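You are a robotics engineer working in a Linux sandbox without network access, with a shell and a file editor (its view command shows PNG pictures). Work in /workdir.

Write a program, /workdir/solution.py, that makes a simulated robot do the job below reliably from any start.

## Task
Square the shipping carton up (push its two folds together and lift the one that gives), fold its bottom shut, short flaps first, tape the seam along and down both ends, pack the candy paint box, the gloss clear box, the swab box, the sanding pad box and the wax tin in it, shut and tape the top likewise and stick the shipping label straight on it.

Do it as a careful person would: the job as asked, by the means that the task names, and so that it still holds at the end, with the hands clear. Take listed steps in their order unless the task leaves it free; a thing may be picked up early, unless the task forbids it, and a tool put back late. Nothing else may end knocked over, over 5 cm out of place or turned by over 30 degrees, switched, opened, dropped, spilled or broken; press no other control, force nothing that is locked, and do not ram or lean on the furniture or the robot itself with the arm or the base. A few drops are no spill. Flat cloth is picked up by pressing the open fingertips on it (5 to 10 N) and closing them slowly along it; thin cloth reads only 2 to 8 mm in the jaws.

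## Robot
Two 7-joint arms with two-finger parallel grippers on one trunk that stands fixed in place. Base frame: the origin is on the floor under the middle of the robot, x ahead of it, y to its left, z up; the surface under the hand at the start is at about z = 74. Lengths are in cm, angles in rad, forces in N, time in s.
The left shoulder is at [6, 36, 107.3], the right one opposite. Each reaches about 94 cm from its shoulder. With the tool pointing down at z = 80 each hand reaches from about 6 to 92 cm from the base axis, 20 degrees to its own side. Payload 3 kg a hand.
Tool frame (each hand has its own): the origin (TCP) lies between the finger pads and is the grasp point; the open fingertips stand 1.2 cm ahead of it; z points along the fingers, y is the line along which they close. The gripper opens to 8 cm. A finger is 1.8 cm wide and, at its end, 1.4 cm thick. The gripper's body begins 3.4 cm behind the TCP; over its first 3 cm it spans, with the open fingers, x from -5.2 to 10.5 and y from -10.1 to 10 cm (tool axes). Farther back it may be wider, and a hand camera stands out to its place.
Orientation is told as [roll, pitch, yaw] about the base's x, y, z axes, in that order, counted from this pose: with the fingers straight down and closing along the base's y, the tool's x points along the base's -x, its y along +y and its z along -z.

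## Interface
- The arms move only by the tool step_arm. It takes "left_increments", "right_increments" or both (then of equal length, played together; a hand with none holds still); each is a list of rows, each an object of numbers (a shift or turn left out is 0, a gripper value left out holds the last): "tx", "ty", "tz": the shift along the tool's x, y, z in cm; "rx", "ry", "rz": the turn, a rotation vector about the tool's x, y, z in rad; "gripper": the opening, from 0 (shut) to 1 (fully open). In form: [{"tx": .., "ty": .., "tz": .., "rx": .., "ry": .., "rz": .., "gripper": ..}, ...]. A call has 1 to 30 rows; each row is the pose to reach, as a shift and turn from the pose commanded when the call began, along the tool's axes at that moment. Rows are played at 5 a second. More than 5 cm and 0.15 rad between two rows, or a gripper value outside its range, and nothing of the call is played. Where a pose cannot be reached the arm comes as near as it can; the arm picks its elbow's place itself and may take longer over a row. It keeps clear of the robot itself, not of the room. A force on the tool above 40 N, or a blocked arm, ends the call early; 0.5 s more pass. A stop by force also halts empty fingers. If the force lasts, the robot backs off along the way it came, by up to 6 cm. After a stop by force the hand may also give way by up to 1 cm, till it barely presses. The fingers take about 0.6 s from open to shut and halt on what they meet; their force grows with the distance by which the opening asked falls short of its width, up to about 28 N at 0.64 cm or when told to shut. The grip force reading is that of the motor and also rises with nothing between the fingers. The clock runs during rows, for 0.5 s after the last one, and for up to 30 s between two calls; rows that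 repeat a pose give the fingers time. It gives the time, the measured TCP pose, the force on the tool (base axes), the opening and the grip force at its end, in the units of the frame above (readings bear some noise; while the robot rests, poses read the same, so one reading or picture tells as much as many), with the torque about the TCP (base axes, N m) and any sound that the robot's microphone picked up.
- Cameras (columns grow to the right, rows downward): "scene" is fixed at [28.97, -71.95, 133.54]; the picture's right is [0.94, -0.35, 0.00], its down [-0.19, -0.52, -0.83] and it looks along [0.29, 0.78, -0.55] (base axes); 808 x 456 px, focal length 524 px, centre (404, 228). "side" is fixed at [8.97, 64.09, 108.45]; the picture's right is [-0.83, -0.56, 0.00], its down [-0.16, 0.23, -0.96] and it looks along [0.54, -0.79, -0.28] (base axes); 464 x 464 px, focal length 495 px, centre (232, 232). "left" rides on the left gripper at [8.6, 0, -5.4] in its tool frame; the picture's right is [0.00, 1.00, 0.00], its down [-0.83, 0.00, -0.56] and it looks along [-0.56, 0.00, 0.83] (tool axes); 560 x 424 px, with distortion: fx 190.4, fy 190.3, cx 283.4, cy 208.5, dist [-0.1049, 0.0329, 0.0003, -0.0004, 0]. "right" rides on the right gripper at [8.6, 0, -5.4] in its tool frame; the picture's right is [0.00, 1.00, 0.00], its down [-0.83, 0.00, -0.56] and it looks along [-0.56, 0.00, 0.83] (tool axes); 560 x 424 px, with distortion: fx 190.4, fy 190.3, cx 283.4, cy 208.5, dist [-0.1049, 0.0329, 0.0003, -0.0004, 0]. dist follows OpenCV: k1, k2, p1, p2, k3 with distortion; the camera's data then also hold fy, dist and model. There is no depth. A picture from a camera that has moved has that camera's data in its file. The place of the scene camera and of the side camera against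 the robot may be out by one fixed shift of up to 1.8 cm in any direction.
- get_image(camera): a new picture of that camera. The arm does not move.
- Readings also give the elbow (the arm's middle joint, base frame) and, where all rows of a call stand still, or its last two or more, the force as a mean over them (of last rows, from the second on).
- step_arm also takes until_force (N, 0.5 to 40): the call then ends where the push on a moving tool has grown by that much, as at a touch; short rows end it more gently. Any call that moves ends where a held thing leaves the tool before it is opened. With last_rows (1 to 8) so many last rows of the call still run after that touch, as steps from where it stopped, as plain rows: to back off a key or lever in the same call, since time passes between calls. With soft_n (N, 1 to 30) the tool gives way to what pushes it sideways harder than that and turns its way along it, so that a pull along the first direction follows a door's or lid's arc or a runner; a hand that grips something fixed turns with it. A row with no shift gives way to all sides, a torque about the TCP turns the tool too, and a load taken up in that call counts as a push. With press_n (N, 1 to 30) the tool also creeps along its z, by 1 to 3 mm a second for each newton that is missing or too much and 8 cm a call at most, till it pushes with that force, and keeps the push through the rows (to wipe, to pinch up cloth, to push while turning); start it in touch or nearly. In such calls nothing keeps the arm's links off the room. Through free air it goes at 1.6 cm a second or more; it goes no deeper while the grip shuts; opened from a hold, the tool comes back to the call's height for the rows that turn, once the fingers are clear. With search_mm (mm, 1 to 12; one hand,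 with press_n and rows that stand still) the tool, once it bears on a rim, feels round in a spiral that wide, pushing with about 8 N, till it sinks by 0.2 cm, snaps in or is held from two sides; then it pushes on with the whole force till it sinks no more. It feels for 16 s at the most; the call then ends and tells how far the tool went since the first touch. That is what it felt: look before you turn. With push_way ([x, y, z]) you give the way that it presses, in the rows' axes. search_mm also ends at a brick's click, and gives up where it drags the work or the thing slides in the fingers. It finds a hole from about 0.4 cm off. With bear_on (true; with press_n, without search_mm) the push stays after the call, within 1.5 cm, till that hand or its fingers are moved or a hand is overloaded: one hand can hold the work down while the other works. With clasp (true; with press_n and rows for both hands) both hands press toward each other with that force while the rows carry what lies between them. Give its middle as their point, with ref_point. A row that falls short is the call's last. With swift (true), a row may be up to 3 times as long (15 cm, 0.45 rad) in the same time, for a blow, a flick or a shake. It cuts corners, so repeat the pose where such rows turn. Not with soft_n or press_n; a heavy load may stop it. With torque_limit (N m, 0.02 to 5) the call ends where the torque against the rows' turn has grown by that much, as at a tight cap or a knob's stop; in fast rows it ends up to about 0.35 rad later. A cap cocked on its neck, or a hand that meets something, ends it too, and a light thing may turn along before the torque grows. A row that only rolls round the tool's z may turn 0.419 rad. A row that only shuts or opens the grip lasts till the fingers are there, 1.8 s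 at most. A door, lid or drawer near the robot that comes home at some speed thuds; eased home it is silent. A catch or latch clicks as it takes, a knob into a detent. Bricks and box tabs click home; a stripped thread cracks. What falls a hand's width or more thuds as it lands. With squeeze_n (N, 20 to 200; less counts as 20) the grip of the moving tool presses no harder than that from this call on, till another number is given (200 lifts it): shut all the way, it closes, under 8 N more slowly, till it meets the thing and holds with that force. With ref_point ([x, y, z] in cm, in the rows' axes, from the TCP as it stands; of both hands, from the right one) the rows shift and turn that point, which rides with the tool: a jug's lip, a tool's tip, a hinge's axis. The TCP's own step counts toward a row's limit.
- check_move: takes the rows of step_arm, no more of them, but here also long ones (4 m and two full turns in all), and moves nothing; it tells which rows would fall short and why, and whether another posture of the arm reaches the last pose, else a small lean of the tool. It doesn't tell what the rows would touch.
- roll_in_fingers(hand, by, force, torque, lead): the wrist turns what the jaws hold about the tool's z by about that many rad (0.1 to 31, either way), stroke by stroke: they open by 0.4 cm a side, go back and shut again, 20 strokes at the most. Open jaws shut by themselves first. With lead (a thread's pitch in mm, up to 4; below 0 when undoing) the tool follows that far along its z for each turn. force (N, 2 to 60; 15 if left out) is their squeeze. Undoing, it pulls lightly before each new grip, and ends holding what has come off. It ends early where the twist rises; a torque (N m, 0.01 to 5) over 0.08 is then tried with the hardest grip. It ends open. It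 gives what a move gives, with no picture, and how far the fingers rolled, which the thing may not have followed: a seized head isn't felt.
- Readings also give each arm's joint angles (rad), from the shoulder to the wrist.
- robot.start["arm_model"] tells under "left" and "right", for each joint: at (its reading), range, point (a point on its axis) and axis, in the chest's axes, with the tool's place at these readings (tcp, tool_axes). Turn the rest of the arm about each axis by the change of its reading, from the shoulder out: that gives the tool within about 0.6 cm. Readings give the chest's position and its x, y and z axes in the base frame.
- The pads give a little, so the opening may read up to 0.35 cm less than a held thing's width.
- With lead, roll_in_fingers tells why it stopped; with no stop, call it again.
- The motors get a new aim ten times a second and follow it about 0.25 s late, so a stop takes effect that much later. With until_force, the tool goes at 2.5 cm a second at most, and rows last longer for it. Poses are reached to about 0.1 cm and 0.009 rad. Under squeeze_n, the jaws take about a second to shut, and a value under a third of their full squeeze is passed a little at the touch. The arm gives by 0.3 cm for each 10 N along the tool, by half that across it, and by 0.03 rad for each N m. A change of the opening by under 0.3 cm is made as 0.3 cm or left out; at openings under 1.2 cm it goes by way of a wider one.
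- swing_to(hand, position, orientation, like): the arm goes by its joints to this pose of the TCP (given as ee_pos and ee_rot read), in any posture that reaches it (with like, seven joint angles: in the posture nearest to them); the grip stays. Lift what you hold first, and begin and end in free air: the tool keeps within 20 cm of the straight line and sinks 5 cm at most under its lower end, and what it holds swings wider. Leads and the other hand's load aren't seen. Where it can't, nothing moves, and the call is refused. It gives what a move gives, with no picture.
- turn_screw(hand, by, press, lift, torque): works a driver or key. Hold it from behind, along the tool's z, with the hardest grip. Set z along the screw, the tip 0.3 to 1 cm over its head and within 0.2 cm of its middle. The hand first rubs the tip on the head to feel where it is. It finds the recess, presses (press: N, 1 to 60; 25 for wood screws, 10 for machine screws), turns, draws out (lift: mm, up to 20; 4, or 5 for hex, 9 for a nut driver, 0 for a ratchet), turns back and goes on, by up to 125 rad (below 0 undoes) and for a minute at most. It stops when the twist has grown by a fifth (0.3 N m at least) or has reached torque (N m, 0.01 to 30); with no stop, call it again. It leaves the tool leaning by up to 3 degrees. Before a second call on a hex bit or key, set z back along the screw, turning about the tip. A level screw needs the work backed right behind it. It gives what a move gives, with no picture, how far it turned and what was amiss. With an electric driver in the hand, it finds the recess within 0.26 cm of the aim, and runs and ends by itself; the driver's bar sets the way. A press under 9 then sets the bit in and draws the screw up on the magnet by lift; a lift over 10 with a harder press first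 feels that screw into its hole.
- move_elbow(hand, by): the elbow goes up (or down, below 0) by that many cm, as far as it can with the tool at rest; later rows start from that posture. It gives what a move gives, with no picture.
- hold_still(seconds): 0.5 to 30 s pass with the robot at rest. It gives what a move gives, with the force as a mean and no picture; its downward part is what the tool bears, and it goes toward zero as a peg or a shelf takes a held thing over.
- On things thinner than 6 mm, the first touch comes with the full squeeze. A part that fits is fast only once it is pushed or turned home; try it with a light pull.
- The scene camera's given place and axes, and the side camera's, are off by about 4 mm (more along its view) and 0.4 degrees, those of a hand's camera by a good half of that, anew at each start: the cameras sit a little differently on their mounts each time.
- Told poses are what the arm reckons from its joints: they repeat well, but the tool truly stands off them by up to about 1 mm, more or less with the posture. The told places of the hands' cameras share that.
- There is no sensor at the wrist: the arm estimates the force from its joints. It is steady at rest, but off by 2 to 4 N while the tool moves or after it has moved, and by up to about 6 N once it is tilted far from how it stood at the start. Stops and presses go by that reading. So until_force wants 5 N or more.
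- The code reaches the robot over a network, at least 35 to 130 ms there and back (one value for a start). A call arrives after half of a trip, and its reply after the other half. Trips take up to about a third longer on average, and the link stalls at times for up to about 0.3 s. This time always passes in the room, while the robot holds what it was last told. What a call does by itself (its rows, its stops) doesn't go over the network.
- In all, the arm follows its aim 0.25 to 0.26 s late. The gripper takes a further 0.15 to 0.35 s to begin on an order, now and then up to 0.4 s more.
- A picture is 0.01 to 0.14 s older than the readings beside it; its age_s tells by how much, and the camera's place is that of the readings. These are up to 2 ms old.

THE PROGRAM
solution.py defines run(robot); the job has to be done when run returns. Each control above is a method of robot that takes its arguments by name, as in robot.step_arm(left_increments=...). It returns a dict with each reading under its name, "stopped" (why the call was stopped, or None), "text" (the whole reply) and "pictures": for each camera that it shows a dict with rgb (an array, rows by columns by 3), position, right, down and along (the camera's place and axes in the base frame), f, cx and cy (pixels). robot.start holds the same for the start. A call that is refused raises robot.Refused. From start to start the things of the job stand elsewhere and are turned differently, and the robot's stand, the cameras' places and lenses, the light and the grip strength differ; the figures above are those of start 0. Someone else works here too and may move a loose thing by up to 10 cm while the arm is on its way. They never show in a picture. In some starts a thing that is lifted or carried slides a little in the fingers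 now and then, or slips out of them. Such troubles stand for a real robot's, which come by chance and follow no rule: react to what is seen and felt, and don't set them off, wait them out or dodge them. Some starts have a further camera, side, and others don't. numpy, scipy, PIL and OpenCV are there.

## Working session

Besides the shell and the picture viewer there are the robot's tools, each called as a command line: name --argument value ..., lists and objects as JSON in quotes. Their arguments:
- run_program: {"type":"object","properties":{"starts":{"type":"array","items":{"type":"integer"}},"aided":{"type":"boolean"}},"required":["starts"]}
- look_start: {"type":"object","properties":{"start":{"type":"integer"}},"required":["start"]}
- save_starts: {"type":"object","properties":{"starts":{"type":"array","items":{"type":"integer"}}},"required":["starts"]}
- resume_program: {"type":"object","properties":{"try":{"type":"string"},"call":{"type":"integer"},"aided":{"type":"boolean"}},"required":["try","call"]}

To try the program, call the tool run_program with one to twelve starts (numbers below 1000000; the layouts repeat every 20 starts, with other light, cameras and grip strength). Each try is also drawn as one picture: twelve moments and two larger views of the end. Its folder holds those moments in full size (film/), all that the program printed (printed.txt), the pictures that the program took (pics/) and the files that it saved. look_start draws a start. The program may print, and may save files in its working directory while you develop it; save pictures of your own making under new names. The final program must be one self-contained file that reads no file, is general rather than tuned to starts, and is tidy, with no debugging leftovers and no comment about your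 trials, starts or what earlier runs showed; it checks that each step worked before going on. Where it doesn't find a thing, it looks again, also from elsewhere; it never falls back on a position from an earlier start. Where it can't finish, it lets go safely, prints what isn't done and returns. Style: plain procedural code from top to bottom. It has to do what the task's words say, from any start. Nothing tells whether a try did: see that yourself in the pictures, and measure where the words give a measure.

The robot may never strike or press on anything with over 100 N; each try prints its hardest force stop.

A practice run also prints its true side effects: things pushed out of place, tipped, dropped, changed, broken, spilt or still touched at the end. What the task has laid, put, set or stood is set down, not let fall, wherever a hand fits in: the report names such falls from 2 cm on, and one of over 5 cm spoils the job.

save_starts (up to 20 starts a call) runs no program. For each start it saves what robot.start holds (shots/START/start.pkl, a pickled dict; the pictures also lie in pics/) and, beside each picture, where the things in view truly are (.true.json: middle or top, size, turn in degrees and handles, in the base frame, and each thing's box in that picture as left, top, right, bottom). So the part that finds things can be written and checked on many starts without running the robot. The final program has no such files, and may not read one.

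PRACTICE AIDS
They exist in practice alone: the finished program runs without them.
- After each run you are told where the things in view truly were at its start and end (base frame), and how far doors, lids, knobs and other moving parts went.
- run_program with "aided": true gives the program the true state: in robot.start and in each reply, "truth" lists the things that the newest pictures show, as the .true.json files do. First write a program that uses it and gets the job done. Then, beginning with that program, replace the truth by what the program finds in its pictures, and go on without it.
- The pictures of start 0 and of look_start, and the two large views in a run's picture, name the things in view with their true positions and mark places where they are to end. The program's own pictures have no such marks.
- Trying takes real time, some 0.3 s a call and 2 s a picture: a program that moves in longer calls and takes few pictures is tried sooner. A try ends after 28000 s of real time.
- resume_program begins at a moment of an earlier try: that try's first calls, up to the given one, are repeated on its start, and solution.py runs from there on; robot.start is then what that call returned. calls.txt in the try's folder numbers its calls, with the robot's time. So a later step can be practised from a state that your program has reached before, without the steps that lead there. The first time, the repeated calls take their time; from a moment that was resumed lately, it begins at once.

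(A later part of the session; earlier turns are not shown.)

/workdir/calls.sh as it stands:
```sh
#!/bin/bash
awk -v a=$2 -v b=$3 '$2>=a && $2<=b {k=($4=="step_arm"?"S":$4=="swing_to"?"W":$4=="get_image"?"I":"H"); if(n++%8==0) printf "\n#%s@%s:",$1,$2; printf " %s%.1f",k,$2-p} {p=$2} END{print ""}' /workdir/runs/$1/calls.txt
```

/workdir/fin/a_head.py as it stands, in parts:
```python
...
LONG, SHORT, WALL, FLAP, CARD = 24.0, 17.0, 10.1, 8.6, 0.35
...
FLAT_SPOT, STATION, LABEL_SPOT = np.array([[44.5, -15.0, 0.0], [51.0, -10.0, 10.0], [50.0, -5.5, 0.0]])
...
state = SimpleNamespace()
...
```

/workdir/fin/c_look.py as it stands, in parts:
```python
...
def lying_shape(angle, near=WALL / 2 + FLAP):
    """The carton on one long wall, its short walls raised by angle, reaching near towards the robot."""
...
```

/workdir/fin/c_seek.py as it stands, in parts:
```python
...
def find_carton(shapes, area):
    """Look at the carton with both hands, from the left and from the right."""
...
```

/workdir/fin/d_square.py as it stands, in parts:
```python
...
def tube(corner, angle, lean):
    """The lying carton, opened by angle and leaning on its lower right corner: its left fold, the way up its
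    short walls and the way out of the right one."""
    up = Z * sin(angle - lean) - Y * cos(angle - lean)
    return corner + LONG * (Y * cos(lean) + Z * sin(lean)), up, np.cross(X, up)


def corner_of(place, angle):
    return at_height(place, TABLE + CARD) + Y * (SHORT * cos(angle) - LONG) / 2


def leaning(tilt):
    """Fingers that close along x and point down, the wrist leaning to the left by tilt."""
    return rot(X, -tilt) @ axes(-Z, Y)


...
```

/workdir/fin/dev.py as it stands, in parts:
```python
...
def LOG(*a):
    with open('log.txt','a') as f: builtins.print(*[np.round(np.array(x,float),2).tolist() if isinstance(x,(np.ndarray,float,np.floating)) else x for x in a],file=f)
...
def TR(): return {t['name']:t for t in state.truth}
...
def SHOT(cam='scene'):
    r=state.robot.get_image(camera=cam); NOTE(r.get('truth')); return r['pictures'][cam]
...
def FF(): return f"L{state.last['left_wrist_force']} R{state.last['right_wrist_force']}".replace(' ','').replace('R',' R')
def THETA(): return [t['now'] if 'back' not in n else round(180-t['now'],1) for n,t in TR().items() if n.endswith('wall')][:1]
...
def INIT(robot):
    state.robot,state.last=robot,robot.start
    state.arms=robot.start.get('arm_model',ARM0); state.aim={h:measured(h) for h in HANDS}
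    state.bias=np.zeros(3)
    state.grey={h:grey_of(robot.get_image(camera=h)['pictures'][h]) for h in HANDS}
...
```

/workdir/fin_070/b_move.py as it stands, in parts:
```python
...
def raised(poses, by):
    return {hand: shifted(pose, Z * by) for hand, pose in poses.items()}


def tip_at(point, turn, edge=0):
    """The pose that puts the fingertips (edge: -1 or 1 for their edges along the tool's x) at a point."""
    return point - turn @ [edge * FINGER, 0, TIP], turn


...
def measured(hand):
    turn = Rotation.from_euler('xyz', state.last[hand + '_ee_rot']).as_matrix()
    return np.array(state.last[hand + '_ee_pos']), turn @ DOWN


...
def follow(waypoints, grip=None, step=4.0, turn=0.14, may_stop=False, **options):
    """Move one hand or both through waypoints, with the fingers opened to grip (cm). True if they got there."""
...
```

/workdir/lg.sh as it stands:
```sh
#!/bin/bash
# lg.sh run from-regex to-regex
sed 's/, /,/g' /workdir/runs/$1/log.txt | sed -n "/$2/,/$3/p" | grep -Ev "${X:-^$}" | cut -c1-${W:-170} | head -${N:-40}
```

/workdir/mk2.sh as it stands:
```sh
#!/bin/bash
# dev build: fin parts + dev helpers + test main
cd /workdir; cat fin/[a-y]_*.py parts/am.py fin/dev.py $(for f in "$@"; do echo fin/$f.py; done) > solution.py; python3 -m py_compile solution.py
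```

run_program --starts '[11,13,17,18,19]' --aided true

```text
start 11: the program ran to its end; ended at 430 s after 201 calls; force stops 6, the hardest at 42 N; side effects: none; picture: runs/077_start11/film.png
truly, at the start (base frame, cm): shipping carton middle [45.3, -7.9, 74.2], turned -100.0 degrees; candy paint box middle [39.6, 23.3, 76.7], turned 8.0 degrees; shipping carton inside top [40.9, -7.1, 82.8], turned -100.0 degrees; gloss clear box middle [55.4, 25.5, 76.7], turned 8.0 degrees; swab box middle [39.5, 13.1, 75.9], turned 8.0 degrees; sanding pad box middle [50.7, 14.7, 76.3], turned 8.0 degrees; wax tin middle [61.0, 16.2, 76.1], turned -82.0 degrees; shipping label middle [68.3, -27.9, 81.5], turned -104.0 degrees; shipping carton back top flap middle [51.4, -26.3, 75.2], turned to 0.0 degrees (shut 90.0, open 0.0); shipping carton back wall middle [42.2, -24.6, 75.2], turned to 178.0 degrees (shut 90.0, open 0.0); goods board middle [49.3, 19.1, 74.4], turned -82.0 degrees; shipping carton front top flap middle [54.5, -9.6, 74.2], turned to 0.0 degrees (shut 90.0, open 0.0); shipping carton left top flap middle [54.8, -6.1, 74.9], turned to 0.0 degrees (shut 90.0, open 0.0); shipping carton left wall middle [45.9, -4.5, 74.9], turned to 2.0 degrees (shut 90.0, open 0.0); label feeder middle [70.9, -28.5, 77.7], turned -104.0 degrees; shipping carton back bottom flap middle [33.0, -22.9, 75.2], turned to 0.0 degrees (shut 90.0, open 0.0)
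truly, at the end (base frame, cm): shipping carton middle [46.1, -3.6, 74.2], turned -88.0 degrees; candy paint box middle [39.6, 23.4, 76.7], turned 8.0 degrees; shipping carton inside top [41.6, -3.7, 82.8], turned -88.0 degrees; gloss clear box middle [55.4, 25.6, 76.7], turned 8.0 degrees; swab box middle [39.5, 13.3, 75.9], turned 8.0 degrees; sanding pad box middle [50.7, 14.8, 76.3], turned 8.0 degrees; wax tin middle [61.0, 16.3, 76.1], turned -82.0 degrees; shipping label middle [68.3, -27.9, 81.5], turned -104.0 degrees; red tape gun middle [49.6, -45.1, 76.9], turned 3.0 degrees; shipping carton right wall middle [46.8, -22.4, 79.4], turned to 37.8 degrees (shut 90.0, open 0.0); shipping carton back wall middle [46.6, -17.0, 85.0], turned to 142.2 degrees (shut 90.0, open 0.0); shipping carton right top flap middle [55.8, -22.0, 79.4], turned to -0.0 degrees (shut 90.0, open 0.0); shipping carton back top flap middle [56.0, -16.6, 85.0], turned to 0.0 degrees (shut 90.0, open 0.0); shipping carton right bottom flap middle [37.8, -22.7, 79.4], turned to 0.0 degrees (shut 90.0, open 0.0); shipping carton back bottom flap middle [37.2, -17.4, 85.0], turned to 0.1 degrees (shut 90.0, open 0.0); goods board middle [49.3, 19.2, 74.4], turned -82.0 degrees
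truly, parts that move: shipping carton back top flap turns from 90 (shut) to 0 (open) degrees: 0 at the start, 0 to 0 on the way, 0 at the end; shipping carton back wall turns from 90 (shut) to 0 (open) degrees: 178 at the start, 80.4 to 178 on the way, 142.2 at the end; shipping carton front top flap turns from 90 (shut) to 0 (open) degrees: 0 at the start, 0 to 0.4 on the way, 0.4 at the end; shipping carton left top flap turns from 90 (shut) to 0 (open) degrees: 0 at the start, 0 to 0 on the way, 0 at the end; shipping carton left wall turns from 90 (shut) to 0 (open) degrees: 2 at the start, 2 to 99.6 on the way, 37.8 at the end; shipping carton back bottom flap turns from 90 (shut) to 0 (open) degrees: 0 at the start, 0 to 0.1 on the way, 0.1 at the end; shipping carton left bottom flap turns from 90 (shut) to 0 (open) degrees: 0 at the start, 0 to 1.6 on the way, 1.5 at the end; shipping carton front bottom flap turns from 90 (shut) to 0 (open) degrees: 0 at the start, 0 to 0.1 on the way, 0.1 at the end
Trouble while trying to square the carton up: a move ended early: stopped in row 11 (right hand): the force on the tool passed its limit at 40 N (the readings are from after the stop); the commanded pose is now the measured one
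Trouble while trying to square the carton up: a move ended early: stopped in row 11 (right hand): the force on the tool passed its limit at 40 N (the readings are from after the stop); the commanded pose is now the measured one
Trouble while trying to square the carton up: a move ended early: stopped in row 20 (right hand): the force on the tool passed its limit at 40 N (the readings are from after the stop); the commanded pose is now the measured one
Trouble while trying to square the carton up: a move ended early: stopped in row 11 (right hand): the force on the tool passed its limit at 40 N (the readings are from after the stop); the commanded pose is now the measured one
Trouble while trying to square the carton up: a move ended early: stopped in row 20 (right hand): the force on the tool passed its limit at 40 N (the readings are from after the stop); the commanded pose is now the measured one
Trouble while trying to square the carton up: a move ended early: stopped in row 20 (right hand): the force on the tool passed its limit at 42 N (the readings are from after the stop); the commanded pose is now the measured one
Not done: square the carton up; stand it on its top flaps; fold the bottom shut; tape the bottom; turn the carton over; pack the candy paint box; pack the gloss clear box; pack the swab box; pack the sanding pad box; pack the wax tin; fold the top shut; tape the top; stick the label on.

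start 13: the program ran to its end; ended at 1724 s after 814 calls; force stops 0; side effects: none; picture: runs/077_start13/film.png
truly, at the start (base frame, cm): shipping carton middle [48.1, -6.5, 74.2], turned -90.0 degrees; candy paint box middle [40.6, 25.0, 76.7], turned 0.0 degrees; shipping carton inside top [43.6, -6.5, 82.8], turned -90.0 degrees; gloss clear box middle [56.6, 25.0, 76.7], turned 0.0 degrees; swab box middle [39.1, 15.0, 75.9], turned 0.0 degrees; sanding pad box middle [50.4, 15.0, 76.3], turned 0.0 degrees; wax tin middle [60.8, 15.0, 76.1], turned -90.0 degrees; shipping label middle [69.0, -28.0, 81.5], turned -90.0 degrees; shipping carton back wall middle [48.1, -23.5, 75.2], turned to 178.0 degrees (shut 90.0, open 0.0); shipping carton back top flap middle [57.5, -23.5, 75.2], turned to 0.0 degrees (shut 90.0, open 0.0); shipping carton front top flap middle [57.5, -6.5, 74.2], turned to 0.0 degrees (shut 90.0, open 0.0); shipping carton left wall middle [48.1, -3.0, 74.9], turned to 2.0 degrees (shut 90.0, open 0.0); shipping carton left top flap middle [57.1, -3.0, 74.9], turned to 0.0 degrees (shut 90.0, open 0.0); shipping carton back bottom flap middle [38.7, -23.5, 75.2], turned to 0.0 degrees (shut 90.0, open 0.0); shipping carton front bottom flap middle [38.7, -6.5, 74.2], turned to 0.0 degrees (shut 90.0, open 0.0); shipping carton left bottom flap middle [39.1, -3.0, 74.9], turned to 0.0 degrees (shut 90.0, open 0.0)
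truly, at the end (base frame, cm): shipping carton middle [58.8, -5.5, 79.2], turned -91.0 degrees; candy paint box middle [53.4, -3.2, 76.5], turned 1.0 degrees; shipping carton inside top [50.1, -5.4, 74.8], turned -91.0 degrees; gloss clear box middle [47.7, -7.7, 76.4], turned 0.0 degrees; swab box middle [54.3, -5.3, 79.5], turned -1.0 degrees; sanding pad box middle [45.6, -6.2, 79.9], turned -2.0 degrees; wax tin middle [53.1, -5.5, 81.9], turned -11.0 degrees; shipping label middle [46.2, -7.9, 84.5], turned 0.0 degrees; shipping carton right top flap middle [49.9, -13.5, 83.8], turned to 90.9 degrees (shut 90.0, open 0.0); shipping carton left top flap middle [50.3, 2.2, 83.9], turned to 89.9 degrees (shut 90.0, open 0.0); shipping carton back top flap middle [45.8, -5.8, 84.3], turned to 90.1 degrees (shut 90.0, open 0.0); shipping carton front top flap middle [54.5, -5.5, 84.3], turned to 90.2 degrees (shut 90.0, open 0.0); shipping carton right wall middle [50.0, -17.8, 79.2], turned to 88.3 degrees (shut 90.0, open 0.0); shipping carton left wall middle [50.2, 6.5, 79.2], turned to 88.3 degrees (shut 90.0, open 0.0); shipping carton back wall middle [41.4, -5.8, 79.2], turned to 91.7 degrees (shut 90.0, open 0.0); shipping carton right bottom flap middle [49.9, -13.5, 74.5], turned to 89.7 degrees (shut 90.0, open 0.0)
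truly, parts that move: shipping carton back wall turns from 90 (shut) to 0 (open) degrees: 178 at the start, 45 to 178 on the way, 91.7 at the end; shipping carton back top flap turns from 90 (shut) to 0 (open) degrees: 0 at the start, 0 to 90.3 on the way, 90.1 at the end; shipping carton front top flap turns from 90 (shut) to 0 (open) degrees: 0 at the start, 0 to 90.3 on the way, 90.2 at the end; shipping carton left wall turns from 90 (shut) to 0 (open) degrees: 2 at the start, 2 to 135 on the way, 88.3 at the end; shipping carton left top flap turns from 90 (shut) to 0 (open) degrees: 0 at the start, 0 to 146.7 on the way, 89.9 at the end; shipping carton back bottom flap turns from 90 (shut) to 0 (open) degrees: 0 at the start, 0 to 90.3 on the way, 90 at the end; shipping carton front bottom flap turns from 90 (shut) to 0 (open) degrees: 0 at the start, 0 to 90.3 on the way, 90 at the end; shipping carton left bottom flap turns from 90 (shut) to 0 (open) degrees: 0 at the start, 0 to 147.1 on the way, 89.7 at the end
Trouble while trying to pack the candy paint box: the fingers did not fit beside the candy paint box
Trouble while trying to pack the candy paint box: the fingers did not fit beside the candy paint box
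Trouble while trying to tape the top: the tape does not cover the seam and both ends
The carton is packed, taped and labelled.

start 17: the program ran to its end; ended at 1408 s after 638 calls; force stops 0; side effects: none; picture: runs/077_start17/film.png
truly, at the start (base frame, cm): shipping carton middle [48.1, -6.5, 74.2], turned -90.0 degrees; candy paint box middle [40.6, 25.0, 76.7], turned 0.0 degrees; shipping carton inside top [43.6, -6.5, 82.8], turned -90.0 degrees; gloss clear box middle [56.6, 25.0, 76.7], turned 0.0 degrees; swab box middle [39.1, 15.0, 75.9], turned 0.0 degrees; sanding pad box middle [50.4, 15.0, 76.3], turned 0.0 degrees; wax tin middle [60.8, 15.0, 76.1], turned -90.0 degrees; shipping label middle [69.0, -28.0, 81.5], turned -90.0 degrees; shipping carton back wall middle [48.1, -23.5, 75.2], turned to 178.0 degrees (shut 90.0, open 0.0); shipping carton back top flap middle [57.5, -23.5, 75.2], turned to 0.0 degrees (shut 90.0, open 0.0); shipping carton right top flap middle [57.1, -27.0, 74.5], turned to -0.0 degrees (shut 90.0, open 0.0); shipping carton right wall middle [48.1, -27.0, 74.5], turned to 2.0 degrees (shut 90.0, open 0.0); shipping carton back bottom flap middle [38.7, -23.5, 75.2], turned to 0.0 degrees (shut 90.0, open 0.0); shipping carton front top flap middle [57.5, -6.5, 74.2], turned to 0.0 degrees (shut 90.0, open 0.0); goods board middle [49.6, 19.5, 74.4], turned -90.0 degrees; shipping carton left top flap middle [57.1, -3.0, 74.9], turned to 0.0 degrees (shut 90.0, open 0.0)
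truly, at the end (base frame, cm): shipping carton middle [58.8, -5.5, 79.2], turned -91.0 degrees; candy paint box middle [52.9, -3.2, 76.5], turned 0.0 degrees; shipping carton inside top [50.1, -5.4, 74.8], turned -91.0 degrees; gloss clear box middle [47.8, -7.6, 76.5], turned 0.0 degrees; swab box middle [54.2, -5.3, 79.5], turned -1.0 degrees; sanding pad box middle [45.3, -5.8, 79.9], turned -1.0 degrees; wax tin middle [53.3, -5.3, 81.9], turned -10.0 degrees; shipping label middle [46.1, -8.4, 84.5], turned 0.0 degrees; shipping carton right top flap middle [49.9, -13.4, 83.9], turned to 89.9 degrees (shut 90.0, open 0.0); shipping carton left top flap middle [50.2, 2.3, 83.9], turned to 89.9 degrees (shut 90.0, open 0.0); shipping carton back top flap middle [45.7, -5.7, 84.3], turned to 90.0 degrees (shut 90.0, open 0.0); shipping carton front top flap middle [54.4, -5.4, 84.3], turned to 90.2 degrees (shut 90.0, open 0.0); shipping carton right wall middle [49.9, -17.8, 79.2], turned to 88.8 degrees (shut 90.0, open 0.0); shipping carton left wall middle [50.2, 6.6, 79.2], turned to 88.8 degrees (shut 90.0, open 0.0); shipping carton back wall middle [41.4, -5.7, 79.2], turned to 91.2 degrees (shut 90.0, open 0.0); shipping carton right bottom flap middle [49.9, -13.4, 74.5], turned to 89.7 degrees (shut 90.0, open 0.0)
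truly, parts that move: shipping carton back wall turns from 90 (shut) to 0 (open) degrees: 178 at the start, 45 to 178 on the way, 91.2 at the end; shipping carton back top flap turns from 90 (shut) to 0 (open) degrees: 0 at the start, -0.4 to 90.3 on the way, 90 at the end; shipping carton right top flap turns from 90 (shut) to 0 (open) degrees: -0 at the start, -0 to 148.7 on the way, 89.9 at the end; shipping carton right wall turns from 90 (shut) to 0 (open) degrees: 2 at the start, 2 to 135 on the way, 88.8 at the end; shipping carton back bottom flap turns from 90 (shut) to 0 (open) degrees: 0 at the start, 0 to 90.3 on the way, 90 at the end; shipping carton front top flap turns from 90 (shut) to 0 (open) degrees: 0 at the start, 0 to 90.3 on the way, 90.2 at the end; shipping carton left top flap turns from 90 (shut) to 0 (open) degrees: 0 at the start, 0 to 147.4 on the way, 89.9 at the end; shipping carton left wall turns from 90 (shut) to 0 (open) degrees: 2 at the start, 2 to 135 on the way, 88.8 at the end
Trouble while trying to pack the wax tin: the wax tin has been moved
The carton is packed, taped and labelled.

start 18: the program ran to its end; ended at 1408 s after 656 calls; force stops 1, the hardest at 40 N; side effects: none; picture: runs/077_start18/film.png
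truly, at the start (base frame, cm): shipping carton middle [48.1, -6.5, 74.2], turned -90.0 degrees; candy paint box middle [40.6, 25.0, 76.7], turned 0.0 degrees; shipping carton inside top [43.6, -6.5, 82.8], turned -90.0 degrees; gloss clear box middle [56.6, 25.0, 76.7], turned 0.0 degrees; swab box middle [39.1, 15.0, 75.9], turned 0.0 degrees; sanding pad box middle [50.4, 15.0, 76.3], turned 0.0 degrees; wax tin middle [60.8, 15.0, 76.1], turned -90.0 degrees; shipping label middle [69.0, -28.0, 81.5], turned -90.0 degrees; shipping carton back top flap middle [57.5, -23.5, 75.2], turned to 0.0 degrees (shut 90.0, open 0.0); label feeder middle [71.6, -28.0, 77.7], turned -90.0 degrees; shipping carton back wall middle [48.1, -23.5, 75.2], turned to 178.0 degrees (shut 90.0, open 0.0); shipping carton right wall middle [48.1, -27.0, 74.5], turned to 2.0 degrees (shut 90.0, open 0.0); shipping carton front top flap middle [57.5, -6.5, 74.2], turned to 0.0 degrees (shut 90.0, open 0.0); goods board middle [49.6, 19.5, 74.4], turned -90.0 degrees; shipping carton back bottom flap middle [38.7, -23.5, 75.2], turned to 0.0 degrees (shut 90.0, open 0.0); red tape gun middle [50.6, -46.0, 76.9], turned 5.0 degrees
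truly, at the end (base frame, cm): shipping carton middle [58.8, -5.4, 79.2], turned -91.0 degrees; candy paint box middle [53.3, -3.2, 76.5], turned 0.0 degrees; shipping carton inside top [50.1, -5.2, 74.8], turned -91.0 degrees; gloss clear box middle [47.7, -7.5, 76.4], turned 0.0 degrees; swab box middle [54.4, -5.3, 79.5], turned -2.0 degrees; sanding pad box middle [45.6, -5.9, 79.9], turned -2.0 degrees; wax tin middle [53.3, -5.2, 81.9], turned -11.0 degrees; shipping label middle [46.0, -8.4, 84.5], turned -1.0 degrees; shipping carton right top flap middle [49.7, -13.4, 83.9], turned to 89.9 degrees (shut 90.0, open 0.0); shipping carton left top flap middle [50.4, 2.3, 83.9], turned to 89.9 degrees (shut 90.0, open 0.0); shipping carton back top flap middle [45.7, -5.8, 84.3], turned to 90.1 degrees (shut 90.0, open 0.0); shipping carton front top flap middle [54.4, -5.3, 84.3], turned to 90.2 degrees (shut 90.0, open 0.0); shipping carton right wall middle [49.8, -17.7, 79.2], turned to 87.7 degrees (shut 90.0, open 0.0); shipping carton left wall middle [50.3, 6.6, 79.2], turned to 87.7 degrees (shut 90.0, open 0.0); shipping carton back wall middle [41.4, -5.7, 79.2], turned to 92.3 degrees (shut 90.0, open 0.0); shipping carton right bottom flap middle [49.7, -13.4, 74.5], turned to 89.7 degrees (shut 90.0, open 0.0)
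truly, parts that move: shipping carton back top flap turns from 90 (shut) to 0 (open) degrees: 0 at the start, -0.3 to 90.3 on the way, 90.1 at the end; shipping carton back wall turns from 90 (shut) to 0 (open) degrees: 178 at the start, 45 to 178 on the way, 92.3 at the end; shipping carton right wall turns from 90 (shut) to 0 (open) degrees: 2 at the start, 2 to 135 on the way, 87.7 at the end; shipping carton front top flap turns from 90 (shut) to 0 (open) degrees: 0 at the start, 0 to 90.3 on the way, 90.2 at the end; shipping carton back bottom flap turns from 90 (shut) to 0 (open) degrees: 0 at the start, -0.2 to 90.3 on the way, 90 at the end; shipping carton right bottom flap turns from 90 (shut) to 0 (open) degrees: -0 at the start, -0 to 148 on the way, 89.7 at the end; shipping carton left bottom flap turns from 90 (shut) to 0 (open) degrees: 0 at the start, 0 to 148 on the way, 89.7 at the end; shipping carton front bottom flap turns from 90 (shut) to 0 (open) degrees: 0 at the start, 0 to 90.3 on the way, 90 at the end
Trouble while trying to square the carton up: a move ended early: stopped in row 16 (left hand): the force on the tool passed its limit at 40 N (the readings are from after the stop); the commanded pose is now the measured one
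The tape gun slipped out of the fingers: a swing ended early: stopped (right hand): the held thing left the tool; the commanded pose is now the measured one
The carton is packed, taped and labelled.

start 19: the program ran to its end; ended at 1005 s after 476 calls; force stops 0; side effects: pk wax was dropped, not set down; wax tin was let fall 6 cm into its place; picture: runs/077_start19/film.png
truly, at the start (base frame, cm): shipping carton middle [48.1, -6.5, 74.2], turned -90.0 degrees; candy paint box middle [40.6, 25.0, 76.7], turned 0.0 degrees; shipping carton inside top [43.6, -6.5, 82.8], turned -90.0 degrees; gloss clear box middle [56.6, 25.0, 76.7], turned 0.0 degrees; swab box middle [39.1, 15.0, 75.9], turned 0.0 degrees; sanding pad box middle [50.4, 15.0, 76.3], turned 0.0 degrees; wax tin middle [60.8, 15.0, 76.1], turned -90.0 degrees; shipping label middle [69.0, -28.0, 81.5], turned -90.0 degrees; goods board middle [49.6, 19.5, 74.4], turned -90.0 degrees; shipping carton back top flap middle [57.5, -23.5, 75.2], turned to 0.0 degrees (shut 90.0, open 0.0); label feeder middle [71.6, -28.0, 77.7], turned -90.0 degrees; shipping carton right top flap middle [57.1, -27.0, 74.5], turned to -0.0 degrees (shut 90.0, open 0.0); shipping carton back wall middle [48.1, -23.5, 75.2], turned to 178.0 degrees (shut 90.0, open 0.0); shipping carton right wall middle [48.1, -27.0, 74.5], turned to 2.0 degrees (shut 90.0, open 0.0); red tape gun middle [50.6, -46.0, 76.9], turned 5.0 degrees; shipping carton left wall middle [48.1, -3.0, 74.9], turned to 2.0 degrees (shut 90.0, open 0.0)
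truly, at the end (base frame, cm): shipping carton middle [59.5, -8.5, 79.2], turned -80.0 degrees; candy paint box middle [53.3, -7.1, 76.5], turned 10.0 degrees; shipping carton inside top [51.0, -10.0, 74.8], turned -80.0 degrees; gloss clear box middle [49.2, -12.3, 76.5], turned 11.0 degrees; swab box middle [54.8, -8.9, 79.5], turned 10.0 degrees; sanding pad box middle [46.9, -10.9, 79.9], turned 10.0 degrees; wax tin middle [57.1, 14.5, 77.4], turned -83.0 degrees; shipping label middle [69.0, -28.0, 81.5], turned -90.0 degrees; shipping carton right top flap middle [53.1, -22.1, 88.2], turned to -0.0 degrees (shut 90.0, open 0.0); red tape gun middle [50.8, -45.9, 76.9], turned 5.0 degrees; shipping carton right wall middle [53.1, -22.1, 79.2], turned to 89.5 degrees (shut 90.0, open 0.0); goods board middle [49.6, 19.5, 74.4], turned -90.0 degrees; shipping carton back top flap middle [42.5, -11.6, 88.6], turned to 1.0 degrees (shut 90.0, open 0.0); shipping carton left top flap middle [48.9, 2.0, 88.2], turned to 0.0 degrees (shut 90.0, open 0.0); label feeder middle [71.6, -28.0, 77.7], turned -90.0 degrees; shipping carton right bottom flap middle [52.3, -17.8, 74.6], turned to 89.9 degrees (shut 90.0, open 0.0)
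truly, parts that move: shipping carton back top flap turns from 90 (shut) to 0 (open) degrees: 0 at the start, 0 to 1.7 on the way, 1 at the end; shipping carton right top flap turns from 90 (shut) to 0 (open) degrees: -0 at the start, -0 to -0 on the way, -0 at the end; shipping carton back wall turns from 90 (shut) to 0 (open) degrees: 178 at the start, 45 to 178 on the way, 90.5 at the end; shipping carton right wall turns from 90 (shut) to 0 (open) degrees: 2 at the start, 2 to 135 on the way, 89.5 at the end; shipping carton left wall turns from 90 (shut) to 0 (open) degrees: 2 at the start, 2 to 135 on the way, 89.5 at the end; shipping carton back bottom flap turns from 90 (shut) to 0 (open) degrees: 0 at the start, 0 to 90.4 on the way, 90.1 at the end; shipping carton right bottom flap turns from 90 (shut) to 0 (open) degrees: -0 at the start, -0 to 148.1 on the way, 89.9 at the end; shipping carton left bottom flap turns from 90 (shut) to 0 (open) degrees: 0 at the start, 0 to 150.9 on the way, 89.9 at the end
Trouble while trying to pack the wax tin: a move ended early: stopped in row 4 (left hand): the held thing left the tool; the commanded pose is now the measured one
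Trouble while trying to pack the wax tin: the wax tin was lost from sight
Trouble while trying to pack the wax tin: the wax tin was lost from sight
Trouble while trying to pack the wax tin: the wax tin was lost from sight
Trouble while trying to pack the wax tin: the wax tin was lost from sight
Trouble while trying to pack the wax tin: the wax tin was lost from sight
Not done: pack the wax tin; fold the top shut; tape the top; stick the label on.
```

```bash
cd /workdir; W=200 N=26 ./lg.sh 077_start11 "## square" "## end" | cut -c1-190; echo; W=190 N=14 ./lg.sh 077_start18 "## square" "## stand"
```

```text
## square the carton up 0.0 call  
 v2 the carton 0 [43.5,-16.3,-10.6] q .49 .19 .20 .18 .17 .11 .17 .24 err [-0.3,-0.0,-0.6] [2.0] bB=0 bT=0 fB=0 fT=0 lB=0 lT=0
 v4 the carton 0 [44.1,-15.1,-1.7] q .48 .26 .25 .21 .19 .20 .15 .22 err [-0.1,-0.0,0.3] [2.0] bB=0 bT=0 fB=0 fT=0 lB=0 lT=0
pinch 26.5 1.13 L[-0.6,26.4,5.8] R[0.6,-26.0,-0.3]
!! stopped in row 11 (right hand): the force on the tool passed its limit at 40 N (the readings are from after the stop); the commanded pose is now the measured one []
EXC follow:raise Trouble('a move ended early: ' + (stop or 'o < overfold:follow([hands(angle,0.2,np.interp(angle,[105,1 < square_up:overfold(prise_open(place),50,from_above=False) < attempt:
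    111.4 left [44.37,-3.08,88.8] [-0.63,0.95,1.17,2.52,-0.25,-0.13,-1.11] w4.39 right [44.16,-30.43,92.2] [-0.03,-0.21,0.12,2.75,0.52,0.64,1.22] w4.39 L[-0.5,2.7,-1.2] R[1.4,-3.5,2.1] 
## square the carton up 134.6 call  
 v6 the carton 40 [44.5,-19.6,-0.3] q .26 .34 .44 .31 .26 .29 .21 .24 err [-0.2,1.5,-0.3] [37.9] bB=0 bT=0 lB=0 lT=0 rB=0
!! stopped in row 11 (right hand): the force on the tool passed its limit at 40 N (the readings are from after the stop); the commanded pose is now the measured one []
EXC follow:raise Trouble('a move ended early: ' + (stop or 'o < overfold:follow([hands(angle,0.2,np.interp(angle,[105,1 < square_up:overfold(corner_of(place,angle),angle,from_abov < attempt:
    171.0 left [44.71,0.42,88.36] [-0.74,0.96,1.24,2.58,0.0,-0.1,-1.39] w4.39 right [44.77,-26.91,92.27] [-0.29,-0.2,0.49,2.72,0.62,0.65,1.25] w4.39 L[-1.7,2.6,-1.1] R[0.2,-4.7,1.7] 
## square the carton up 193.8 call  
 v8 the carton 40 [44.5,-16.1,-0.3] q .25 .33 .45 .30 .34 .28 .23 .25 err [-0.2,1.6,-0.3] [37.9] bB=0 bT=0 lB=0 lT=0 rB=0
!! stopped in row 20 (right hand): the force on the tool passed its limit at 40 N (the readings are from after the stop); the commanded pose is now the measured one []
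EXC follow:raise Trouble('a move ended early: ' + (stop or 'o < overfold:follow([hands(angle) for angle in np.arange(start,< square_up:overfold(corner_of(place,angle),angle,from_abov < attem
    227.9 left [44.54,3.98,81.77] [-0.71,1.02,1.12,2.57,0.16,-0.13,-1.65] w4.39 right [44.65,-23.76,92.45] [-0.38,-0.22,0.72,2.69,0.25,0.63,1.69] w4.37 L[-1.7,-0.8,-2.9] R[-1.5,-2.4,5.0] 
!! refused left 1 [-0.93,-0.24,1.33,2.05,0.12,1.58,-0.82]
## square the carton up 252.8 call  
 v10 the carton 40 [44.6,-13.1,-0.2] q .25 .35 .46 .27 .32 .27 .22 .29 err [-0.2,1.6,-0.2] [37.9] bB=0 bT=0 lB=0 lT=0 rB=0
!! stopped in row 11 (right hand): the force on the tool passed its limit at 40 N (the readings are from after the stop); the commanded pose is now the measured one []
EXC follow:raise Trouble('a move ended early: ' + (stop or 'o < overfold:follow([hands(angle,0.2,np.interp(angle,[105,1 < square_up:overfold(corner_of(place,angle),angle,from_abov < attempt:
    290.1 left [44.89,7.03,88.76] [-0.98,0.91,1.36,2.66,0.33,0.01,-1.74] w4.39 right [45.08,-20.23,92.26] [-0.24,-0.16,0.59,2.67,0.66,0.6,1.36] w4.39 L[-1.6,2.7,-0.6] R[1.0,-4.8,2.0] 
## square the carton up 313.6 call  
 v12 the carton 40 [44.9,-11.0,0.7] q .24 .33 .44 .29 .29 .24 .26 .27 err [-0.2,1.6,-0.3] [37.8] bB=0 bT=0 lB=0 lT=0 rB=0
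!! stopped in row 20 (right hand): the force on the tool passed its limit at 40 N (the readings are from after the stop); the commanded pose is now the measured one []

## square the carton up 0.0 call  
 v2 the carton 0 [47.9,-14.7,0.1] q .45 .28 .27 .23 .27 .25 .20 .29  [2.0] bB=0 bT=0 fB=0 lB=0 lT=0 rB=-0
 v4 the carton 0 [44.9,-15.0,0.6] q .45 .29 .28 .24 .23 .23 .28 .27  [2.0] bB=0 bT=0 fB=0 lB=0 lT=0 rB=0
pinch 27.35 1.06 L[1.1,27.1,2.1] R[-0.8,-27.7,-0.6]
!! stopped in row 16 (left hand): the force on the tool passed its limit at 40 N (the readings are from after the stop); the commanded pose is now the measured one []
EXC follow:raise Trouble('a move ended early: ' + (stop or 'o < prise_open:follow([hands(angle,np.interp(angle,[6,20,40],< square_up:overfold(prise_open(place),50,from_above=False) < attempt
    88.1 left [45.01,1.42,75.36] [0.49,0.56,0.19,2.29,-0.24,0.28,-0.69] w4.39 right [44.99,-37.66,86.43] [-0.2,-0.02,0.15,2.76,-0.0,0.41,1.53] w4.39 L[0.8,2.5,-1.3] R[0.3,-1.9,0.9] 
## square the carton up 103.7 call  thud
 v6 the carton 0 [45.1,-15.7,2.2] q .37 .32 .28 .25 .23 .22 .20 .26  [10.1] bB=-0 bT=-0 fB=0 lB=0 lT=-0 rB=1
pinch 26.65 0.85 L[2.1,26.4,3.8] R[-3.4,-27.8,4.0]
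 v8 the carton 90 [46.0,-18.6,0.0] q .18 .22 .23 .24 .27 .33 .36 .48 err [-0.1,0.1,0.0] [90.3] bB=-0 bT=-0 lB=0 lT=-0 rB=1
## stand it on its top flaps 205.1 call  
```

View /workdir/runs/077_start11/film.png

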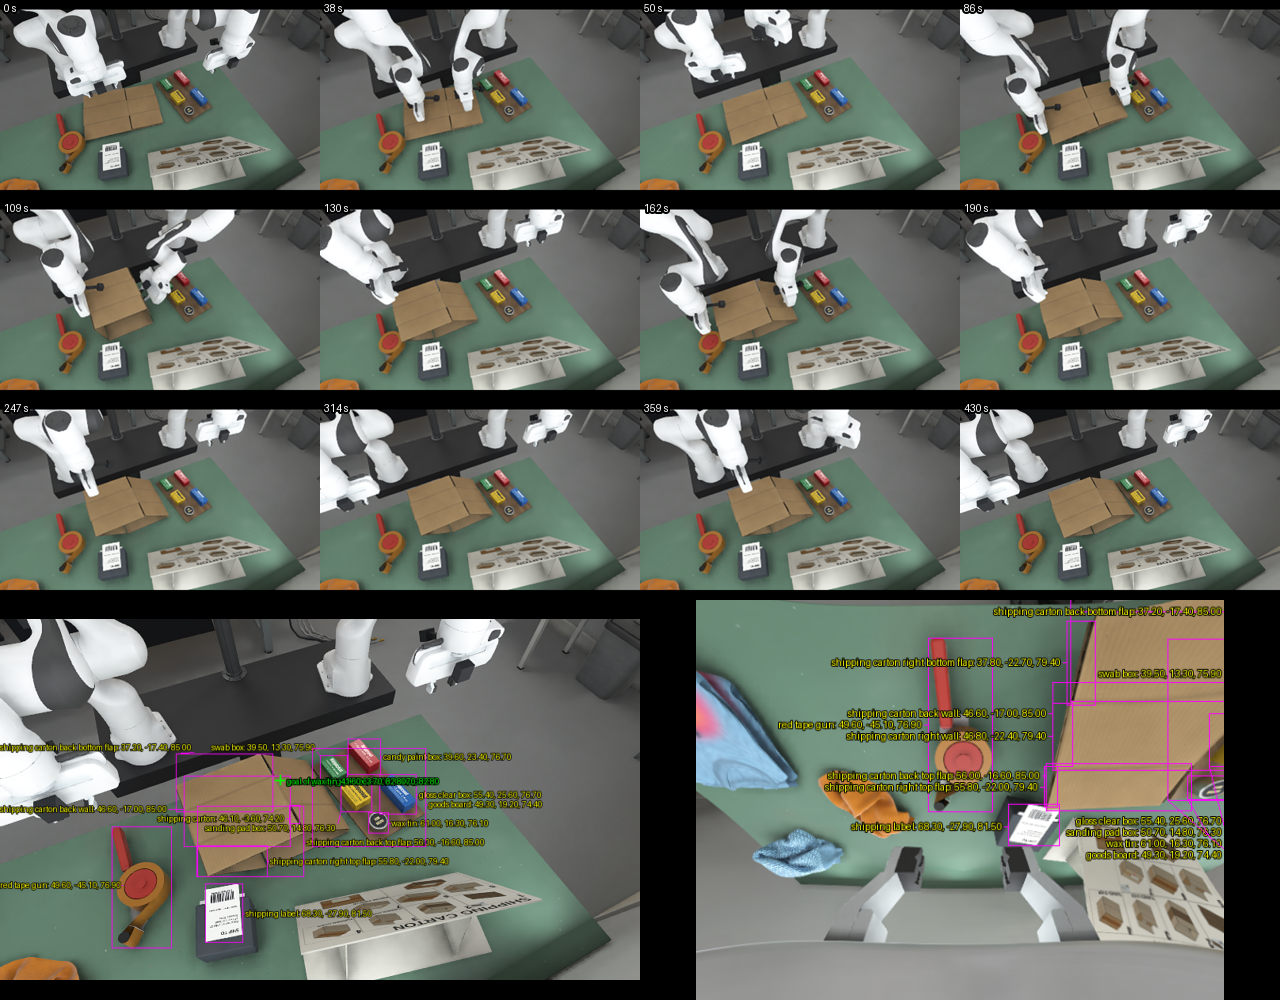

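```bash
cd /workdir; N=8 ./lg.sh 075_start11 "## square" "## stand"; ls runs/077_start11/film runs/077_start11/pics | head -40 | tr '\n' ' '; ./calls.sh 077_start11 60 135; python3 - <<'E'
import cv2,glob,numpy as np
f=sorted(glob.glob('/workdir/runs/077_start11/film/*'))
ims=[cv2.resize(cv2.imread(f[k])[60:360,120:520],None,fx=1.7,fy=1.7,interpolation=cv2.INTER_CUBIC) for k in (3,4,5,6)]
cv2.imwrite('/workdir/tmp/o.png',np.vstack([np.hstack(ims[:2]),np.hstack(ims[2:])]))
E
```

```text
## square the carton up 0.0 call  
 v2 the carton 0 [43.5,-16.3,-10.7] q .49 .20 .19 .17 .15 .11 .17 .23 err [-0.3,-0.1,-0.7] [2.0] bB=0 bT=0 fB=0 fT=0 lB=0 lT=0
 v4 the carton 0 [44.1,-15.2,-2.1] q .48 .26 .25 .21 .19 .20 .20 .22 err [-0.2,0.0,-0.1] [2.0] bB=0 bT=0 fB=0 fT=0 lB=0 lT=0
pinch 28.3 1.09 L[-0.2,26.8,7.1] R[1.0,-29.0,0.6]
 v6 the carton 90 [44.5,-17.9,-0.4] q .19 .21 .20 .21 .23 .27 .37 .47 err [-0.2,-0.2,-0.4] [90.1] bB=0 bT=0 lB=0 lT=0 rB=0
## stand it on its top flaps 136.9 call  
runs/077_start11/film: 00_0s.png 01_38s.png 02_50s.png 03_86s.png 04_109s.png 05_130s.png 06_162s.png 07_190s.png 08_247s.png 09_314s.png 10_359s.png 11_430s.png  runs/077_start11/pics: 000_left.json 000_left.png 000_right.json 000_right.png 000_scene.json 000_scene.png 000_side.json 000_side.png 006_left.json 006_left.png 008_right.json 008_right.png 022_left.json 022_left.png 028_right.json 028_right.png 079_left.json 079_left.png 081_right.json 081_right.png 111_left.json 111_left.png 113_right.json 113_right.png 144_left.json 
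#24@73.1: S19.9 S5.4 S1.2 S0.7 S0.8 S0.8 S0.7 S0.8
#32@85.7: S2.2 S4.8 S2.9 H3.6 S3.4 S0.9 S1.2 S1.2
#40@104.9: S1.2 S3.8 S2.7 S0.9 S2.0 S1.0 S1.5 W1.2
#48@119.1: W1.1 W1.7 W2.5 W1.2 W1.1 W1.1 W1.0 W1.2
#56@130.0: W1.1 W1.0 W1.8 W1.8
```

View /workdir/tmp/o.png

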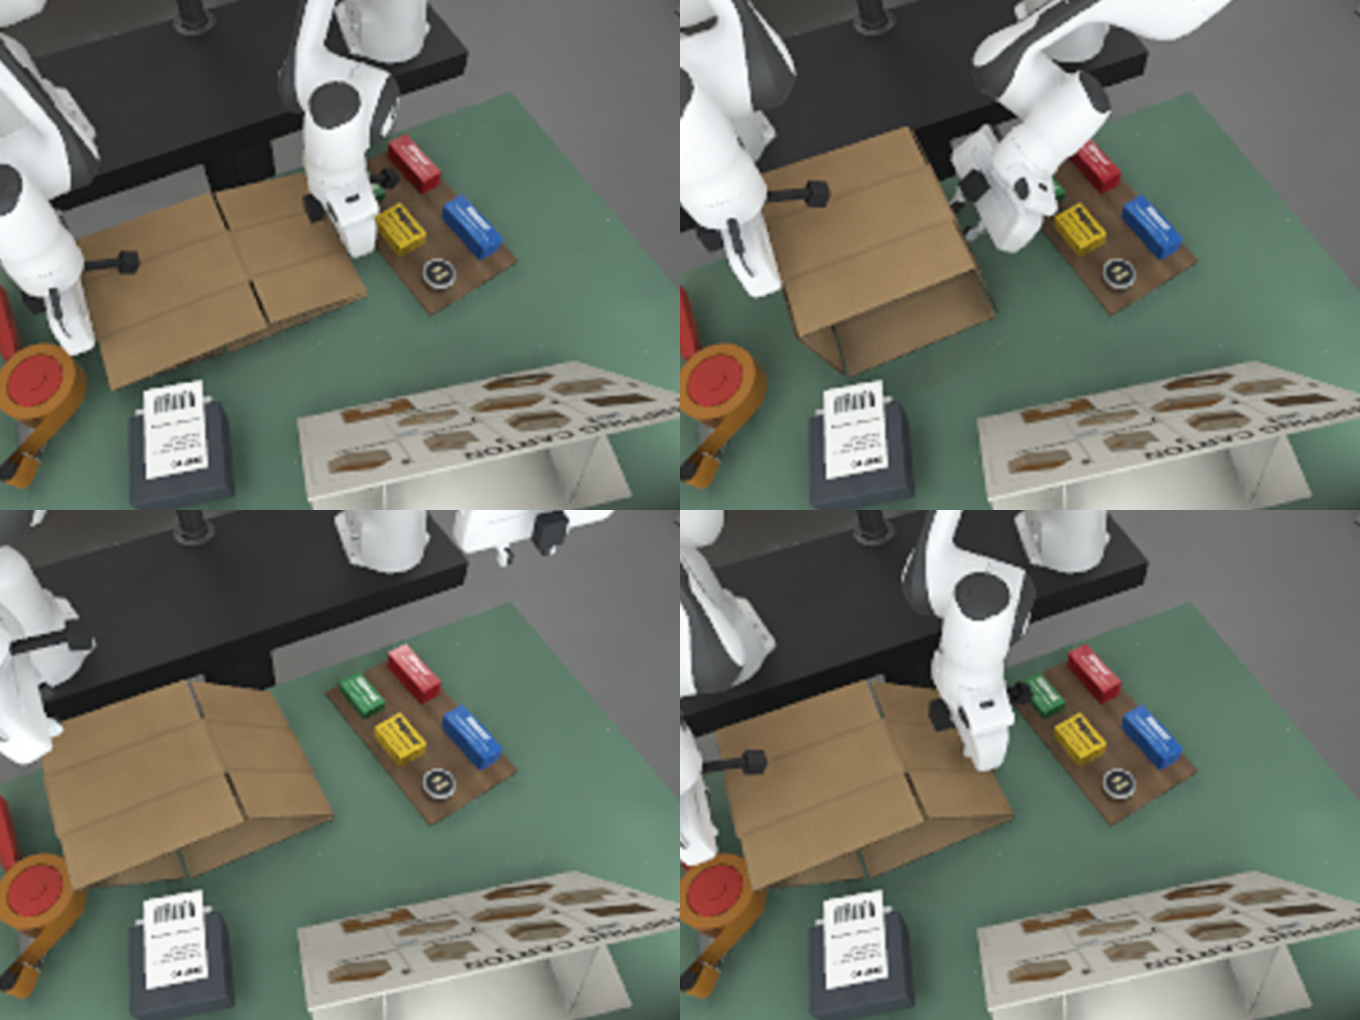

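```bash
cd /workdir; cat > fin/t2.py <<'E'
def main(robot):
    INIT(robot)
    shapes = {angle: lying_shape(angle) for angle in (30, 40, 50, 60, 70, 80, 90)}
    place, start, _ = find_carton(shapes, FLAT_SPOT)
    corner=corner_of(place,start)
    def hands(angle, squeeze=0.1, slid=0.0):
        share = np.clip((angle - 50) / 40, 0, 1)
        fold, up, out = tube(corner + Y * slid, angle, max(0.0, angle - 90))
        left = fold + up * (6.4 + share) - out * (CARD - squeeze)
        right = corner + up * SHORT + out * CARD + Y * (squeeze + slid) - Z * (0.4 + share)
        return {'left': tip_at(left, leaning(10 + 42 * share), -1),
                'right': tip_at(right, leaning(-np.interp(angle, [90, 135], [0, 42])), 1)}
    def S(tag):
        cv2.imwrite(f's_{tag}.png',SHOT('side')['rgb'][:,:,::-1]); cv2.imwrite(f'c_{tag}.png',SHOT()['rgb'][:,:,::-1]); T=TR()
        LOG(tag,THETA(),FF(),[np.round(np.array(T[n]['centre'])-corner,1).tolist() for n in ('shipping carton','shipping carton back wall') if n in T],np.round(measured('left')[0]-state.aim['left'][0],1),np.round(measured('right')[0]-state.aim['right'][0],1))
    follow([raised(hands(start, -2), 14), hands(start, -2)], grip=4.4, step=2); S('a')
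    follow([hands(start)], step=0.5); S('b')
    for a in range(start,90,10):
        follow([hands(angle) for angle in np.arange(a+2.5, a+10.1, 2.5)]); S(a+10)
    for a in range(90,134,6):
        follow([hands(angle, 0.2, np.interp(angle, [105, 134], [0, 4])) for angle in (a+2,a+4,a+6)]); S(a+6)
E
./mk2.sh t2
```

```text
(no output)
```

resume_program --try "077_start11" --call 59 --aided true

```text
start 11: the program ran to its end; ended at 169 s after 26 calls; force stops 2, the hardest at 40 N; side effects: pk carton right is still touched; pk carton back is still touched; pk carton left is still touched; picture: runs/078_start11/film.png
truly, at the start (base frame, cm): shipping carton middle [45.3, -7.9, 74.2], turned -100.0 degrees; candy paint box middle [39.6, 23.3, 76.7], turned 8.0 degrees; shipping carton inside top [40.9, -7.1, 82.8], turned -100.0 degrees; gloss clear box middle [55.4, 25.5, 76.7], turned 8.0 degrees; swab box middle [39.5, 13.1, 75.9], turned 8.0 degrees; sanding pad box middle [50.7, 14.7, 76.3], turned 8.0 degrees; wax tin middle [61.0, 16.2, 76.1], turned -82.0 degrees; shipping label middle [68.3, -27.9, 81.5], turned -104.0 degrees; shipping carton back top flap middle [51.4, -26.3, 75.2], turned to 0.0 degrees (shut 90.0, open 0.0); shipping carton back wall middle [42.2, -24.6, 75.2], turned to 178.0 degrees (shut 90.0, open 0.0); goods board middle [49.3, 19.1, 74.4], turned -82.0 degrees; shipping carton front top flap middle [54.5, -9.6, 74.2], turned to 0.0 degrees (shut 90.0, open 0.0); shipping carton left top flap middle [54.8, -6.1, 74.9], turned to 0.0 degrees (shut 90.0, open 0.0); shipping carton left wall middle [45.9, -4.5, 74.9], turned to 2.0 degrees (shut 90.0, open 0.0); label feeder middle [70.9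, -28.5, 77.7], turned -104.0 degrees; shipping carton back bottom flap middle [33.0, -22.9, 75.2], turned to 0.0 degrees (shut 90.0, open 0.0)
truly, at the end (base frame, cm): shipping carton middle [44.9, -12.4, 74.2], turned -90.0 degrees; candy paint box middle [39.6, 23.3, 76.7], turned 8.0 degrees; shipping carton inside top [40.5, -12.5, 82.8], turned -90.0 degrees; gloss clear box middle [55.4, 25.5, 76.7], turned 8.0 degrees; swab box middle [39.5, 13.1, 75.9], turned 8.0 degrees; sanding pad box middle [50.7, 14.7, 76.3], turned 8.0 degrees; wax tin middle [61.0, 16.2, 76.1], turned -82.0 degrees; shipping label middle [68.3, -27.9, 81.5], turned -104.0 degrees; shipping carton left wall middle [44.9, -0.8, 82.9], turned to 86.1 degrees (shut 90.0, open 0.0); shipping carton left top flap middle [53.9, -0.8, 82.9], turned to 0.0 degrees (shut 90.0, open 0.0); shipping carton left bottom flap middle [35.9, -0.9, 82.9], turned to 0.2 degrees (shut 90.0, open 0.0); shipping carton back wall middle [44.9, -13.6, 91.5], turned to 93.9 degrees (shut 90.0, open 0.0); shipping carton right bottom flap middle [36.0, -25.2, 82.8], turned to 0.0 degrees (shut 90.0, open 0.0); shipping carton right top flap middle [54.0, -25.2, 82.8], turned to -0.0 degrees (shut 90.0, open 0.0); shipping carton back bottom flap middle [35.5, -13.6, 91.5], turned to 0.0 degrees (shut 90.0, open 0.0); shipping carton back top flap middle [54.3, -13.5, 91.5], turned to 0.0 degrees (shut 90.0, open 0.0)
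truly, parts that move: shipping carton back top flap turns from 90 (shut) to 0 (open) degrees: 0 at the start, 0 to 0 on the way, 0 at the end; shipping carton back wall turns from 90 (shut) to 0 (open) degrees: 178 at the start, 80.4 to 178 on the way, 93.9 at the end; shipping carton front top flap turns from 90 (shut) to 0 (open) degrees: 0 at the start, 0 to 0.4 on the way, 0.4 at the end; shipping carton left top flap turns from 90 (shut) to 0 (open) degrees: 0 at the start, 0 to 0 on the way, 0 at the end; shipping carton left wall turns from 90 (shut) to 0 (open) degrees: 2 at the start, 2 to 99.6 on the way, 86.1 at the end; shipping carton back bottom flap turns from 90 (shut) to 0 (open) degrees: 0 at the start, 0 to 0 on the way, 0 at the end; shipping carton left bottom flap turns from 90 (shut) to 0 (open) degrees: 0 at the start, 0 to 0.2 on the way, 0.2 at the end; shipping carton front bottom flap turns from 90 (shut) to 0 (open) degrees: 0 at the start, 0 to 0.1 on the way, 0.1 at the end
```

```bash
cd /workdir; sed 's/, /,/g' runs/078_start11/log.txt | cut -c1-170
```

```text
 v2 the carton 40 [44.5,-19.6,-0.3] q .33 .44 .31 .26 .29 .21 .23 err [-0.2,1.5,-0.3] [37.9] bB=0 bT=0 lB=0 lT=0 rB=0
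a [37.9] L[-1.3,0.0,0.5] R[0.1,1.3,0.7] [[0.2,12.5,-0.1]] [0.2,-0.1,0.1] [-0.1,0.2,-0.1]
b [36.7] L[0.9,3.6,0.8] R[0.3,-3.9,1.2] [[0.2,12.6,-0.1],[0.2,-1.1,10.4]] [0.1,0.0,0.1] [-0.1,0.0,-0.1]
50 [46.3] L[0.2,3.3,-0.8] R[-0.6,-5.1,1.8] [[0.2,12.6,-0.1],[0.2,0.9,12.5]] [0.2,0.1,0.1] [-0.1,-0.1,-0.1]
60 [55.8] L[-1.2,4.2,-0.7] R[0.0,-9.9,7.5] [[0.3,12.7,-0.1],[0.3,3.2,14.2]] [0.2,0.2,0.1] [-0.0,-0.1,0.2]
70 [65.5] L[-1.5,7.0,-3.0] R[-2.7,-11.1,14.3] [[0.3,12.8,-0.1],[0.3,5.8,15.7]] [0.2,0.2,0.1] [0.0,-0.2,0.5]
80 [75.8] L[-1.1,5.9,0.8] R[-6.5,-13.1,26.0] [[0.3,12.8,-0.1],[0.3,8.7,16.7]] [0.2,0.3,0.2] [0.0,-0.2,0.9]
!! stopped in row 4 (right hand): the force on the tool passed its limit at 40 N (the readings are from after the stop); the commanded pose is now the measured one []
EXC follow:raise Trouble('a move ended early: ' + (stop or 'o < main:follow([hands(angle) for angle in np.arange(a+2.5,< run:try: main(robot) Trouble('a move ended early:
    169.3 left [44.92,0.93,81.89] [-0.62,1.04,1.07,2.52,-0.05,-0.17,-1.44] w4.39 right [44.67,-26.45,92.54] [-0.37,-0.23,0.64,2.72,0.26,0.63,1.62] w4.37 L[-0.3,-0.7,-1.3]
ent call last):
  File "solution.py",line 1556,in run
    try: main(robot)
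         ~~~~^^^^^^^
  File "solution.py",line 1580,in main
    follow([hands(angle) for angle in np.arange(a+2.5,a+10.1,2.5)]); S(a+10)
    ~~~~~~^^^^^^^^^^^^^^^^^^^^^^^^^^^^^^^^^^^^^^^^^^^^^^^^^^^^^^^^^^^
  File "solution.py",line 187,in follow
    raise Trouble('a move ended early: ' + (stop or 'out of reach'))
<run_path>.Trouble: a move ended early: stopped in row 4 (right hand): the force on the tool passed its limit at 40 N (the readings are from after the stop); the commande

## end 169.3
```

```bash
cd /workdir; python3 - <<'E'
import cv2,glob,numpy as np
d='/workdir/runs/078_start11/'
ims=[cv2.resize(cv2.imread(d+f'c_{k}.png')[70:290,120:340],None,fx=2,fy=2,interpolation=cv2.INTER_CUBIC) for k in ('b',60,80)]
im2=[cv2.resize(cv2.imread(d+f's_{k}.png')[130:290,180:340],(440,440),interpolation=cv2.INTER_CUBIC) for k in ('b',60,80)]
cv2.imwrite('/workdir/tmp/o.png',np.vstack([np.hstack(ims),np.hstack(im2)]))
E
```

```text
(no output)
```

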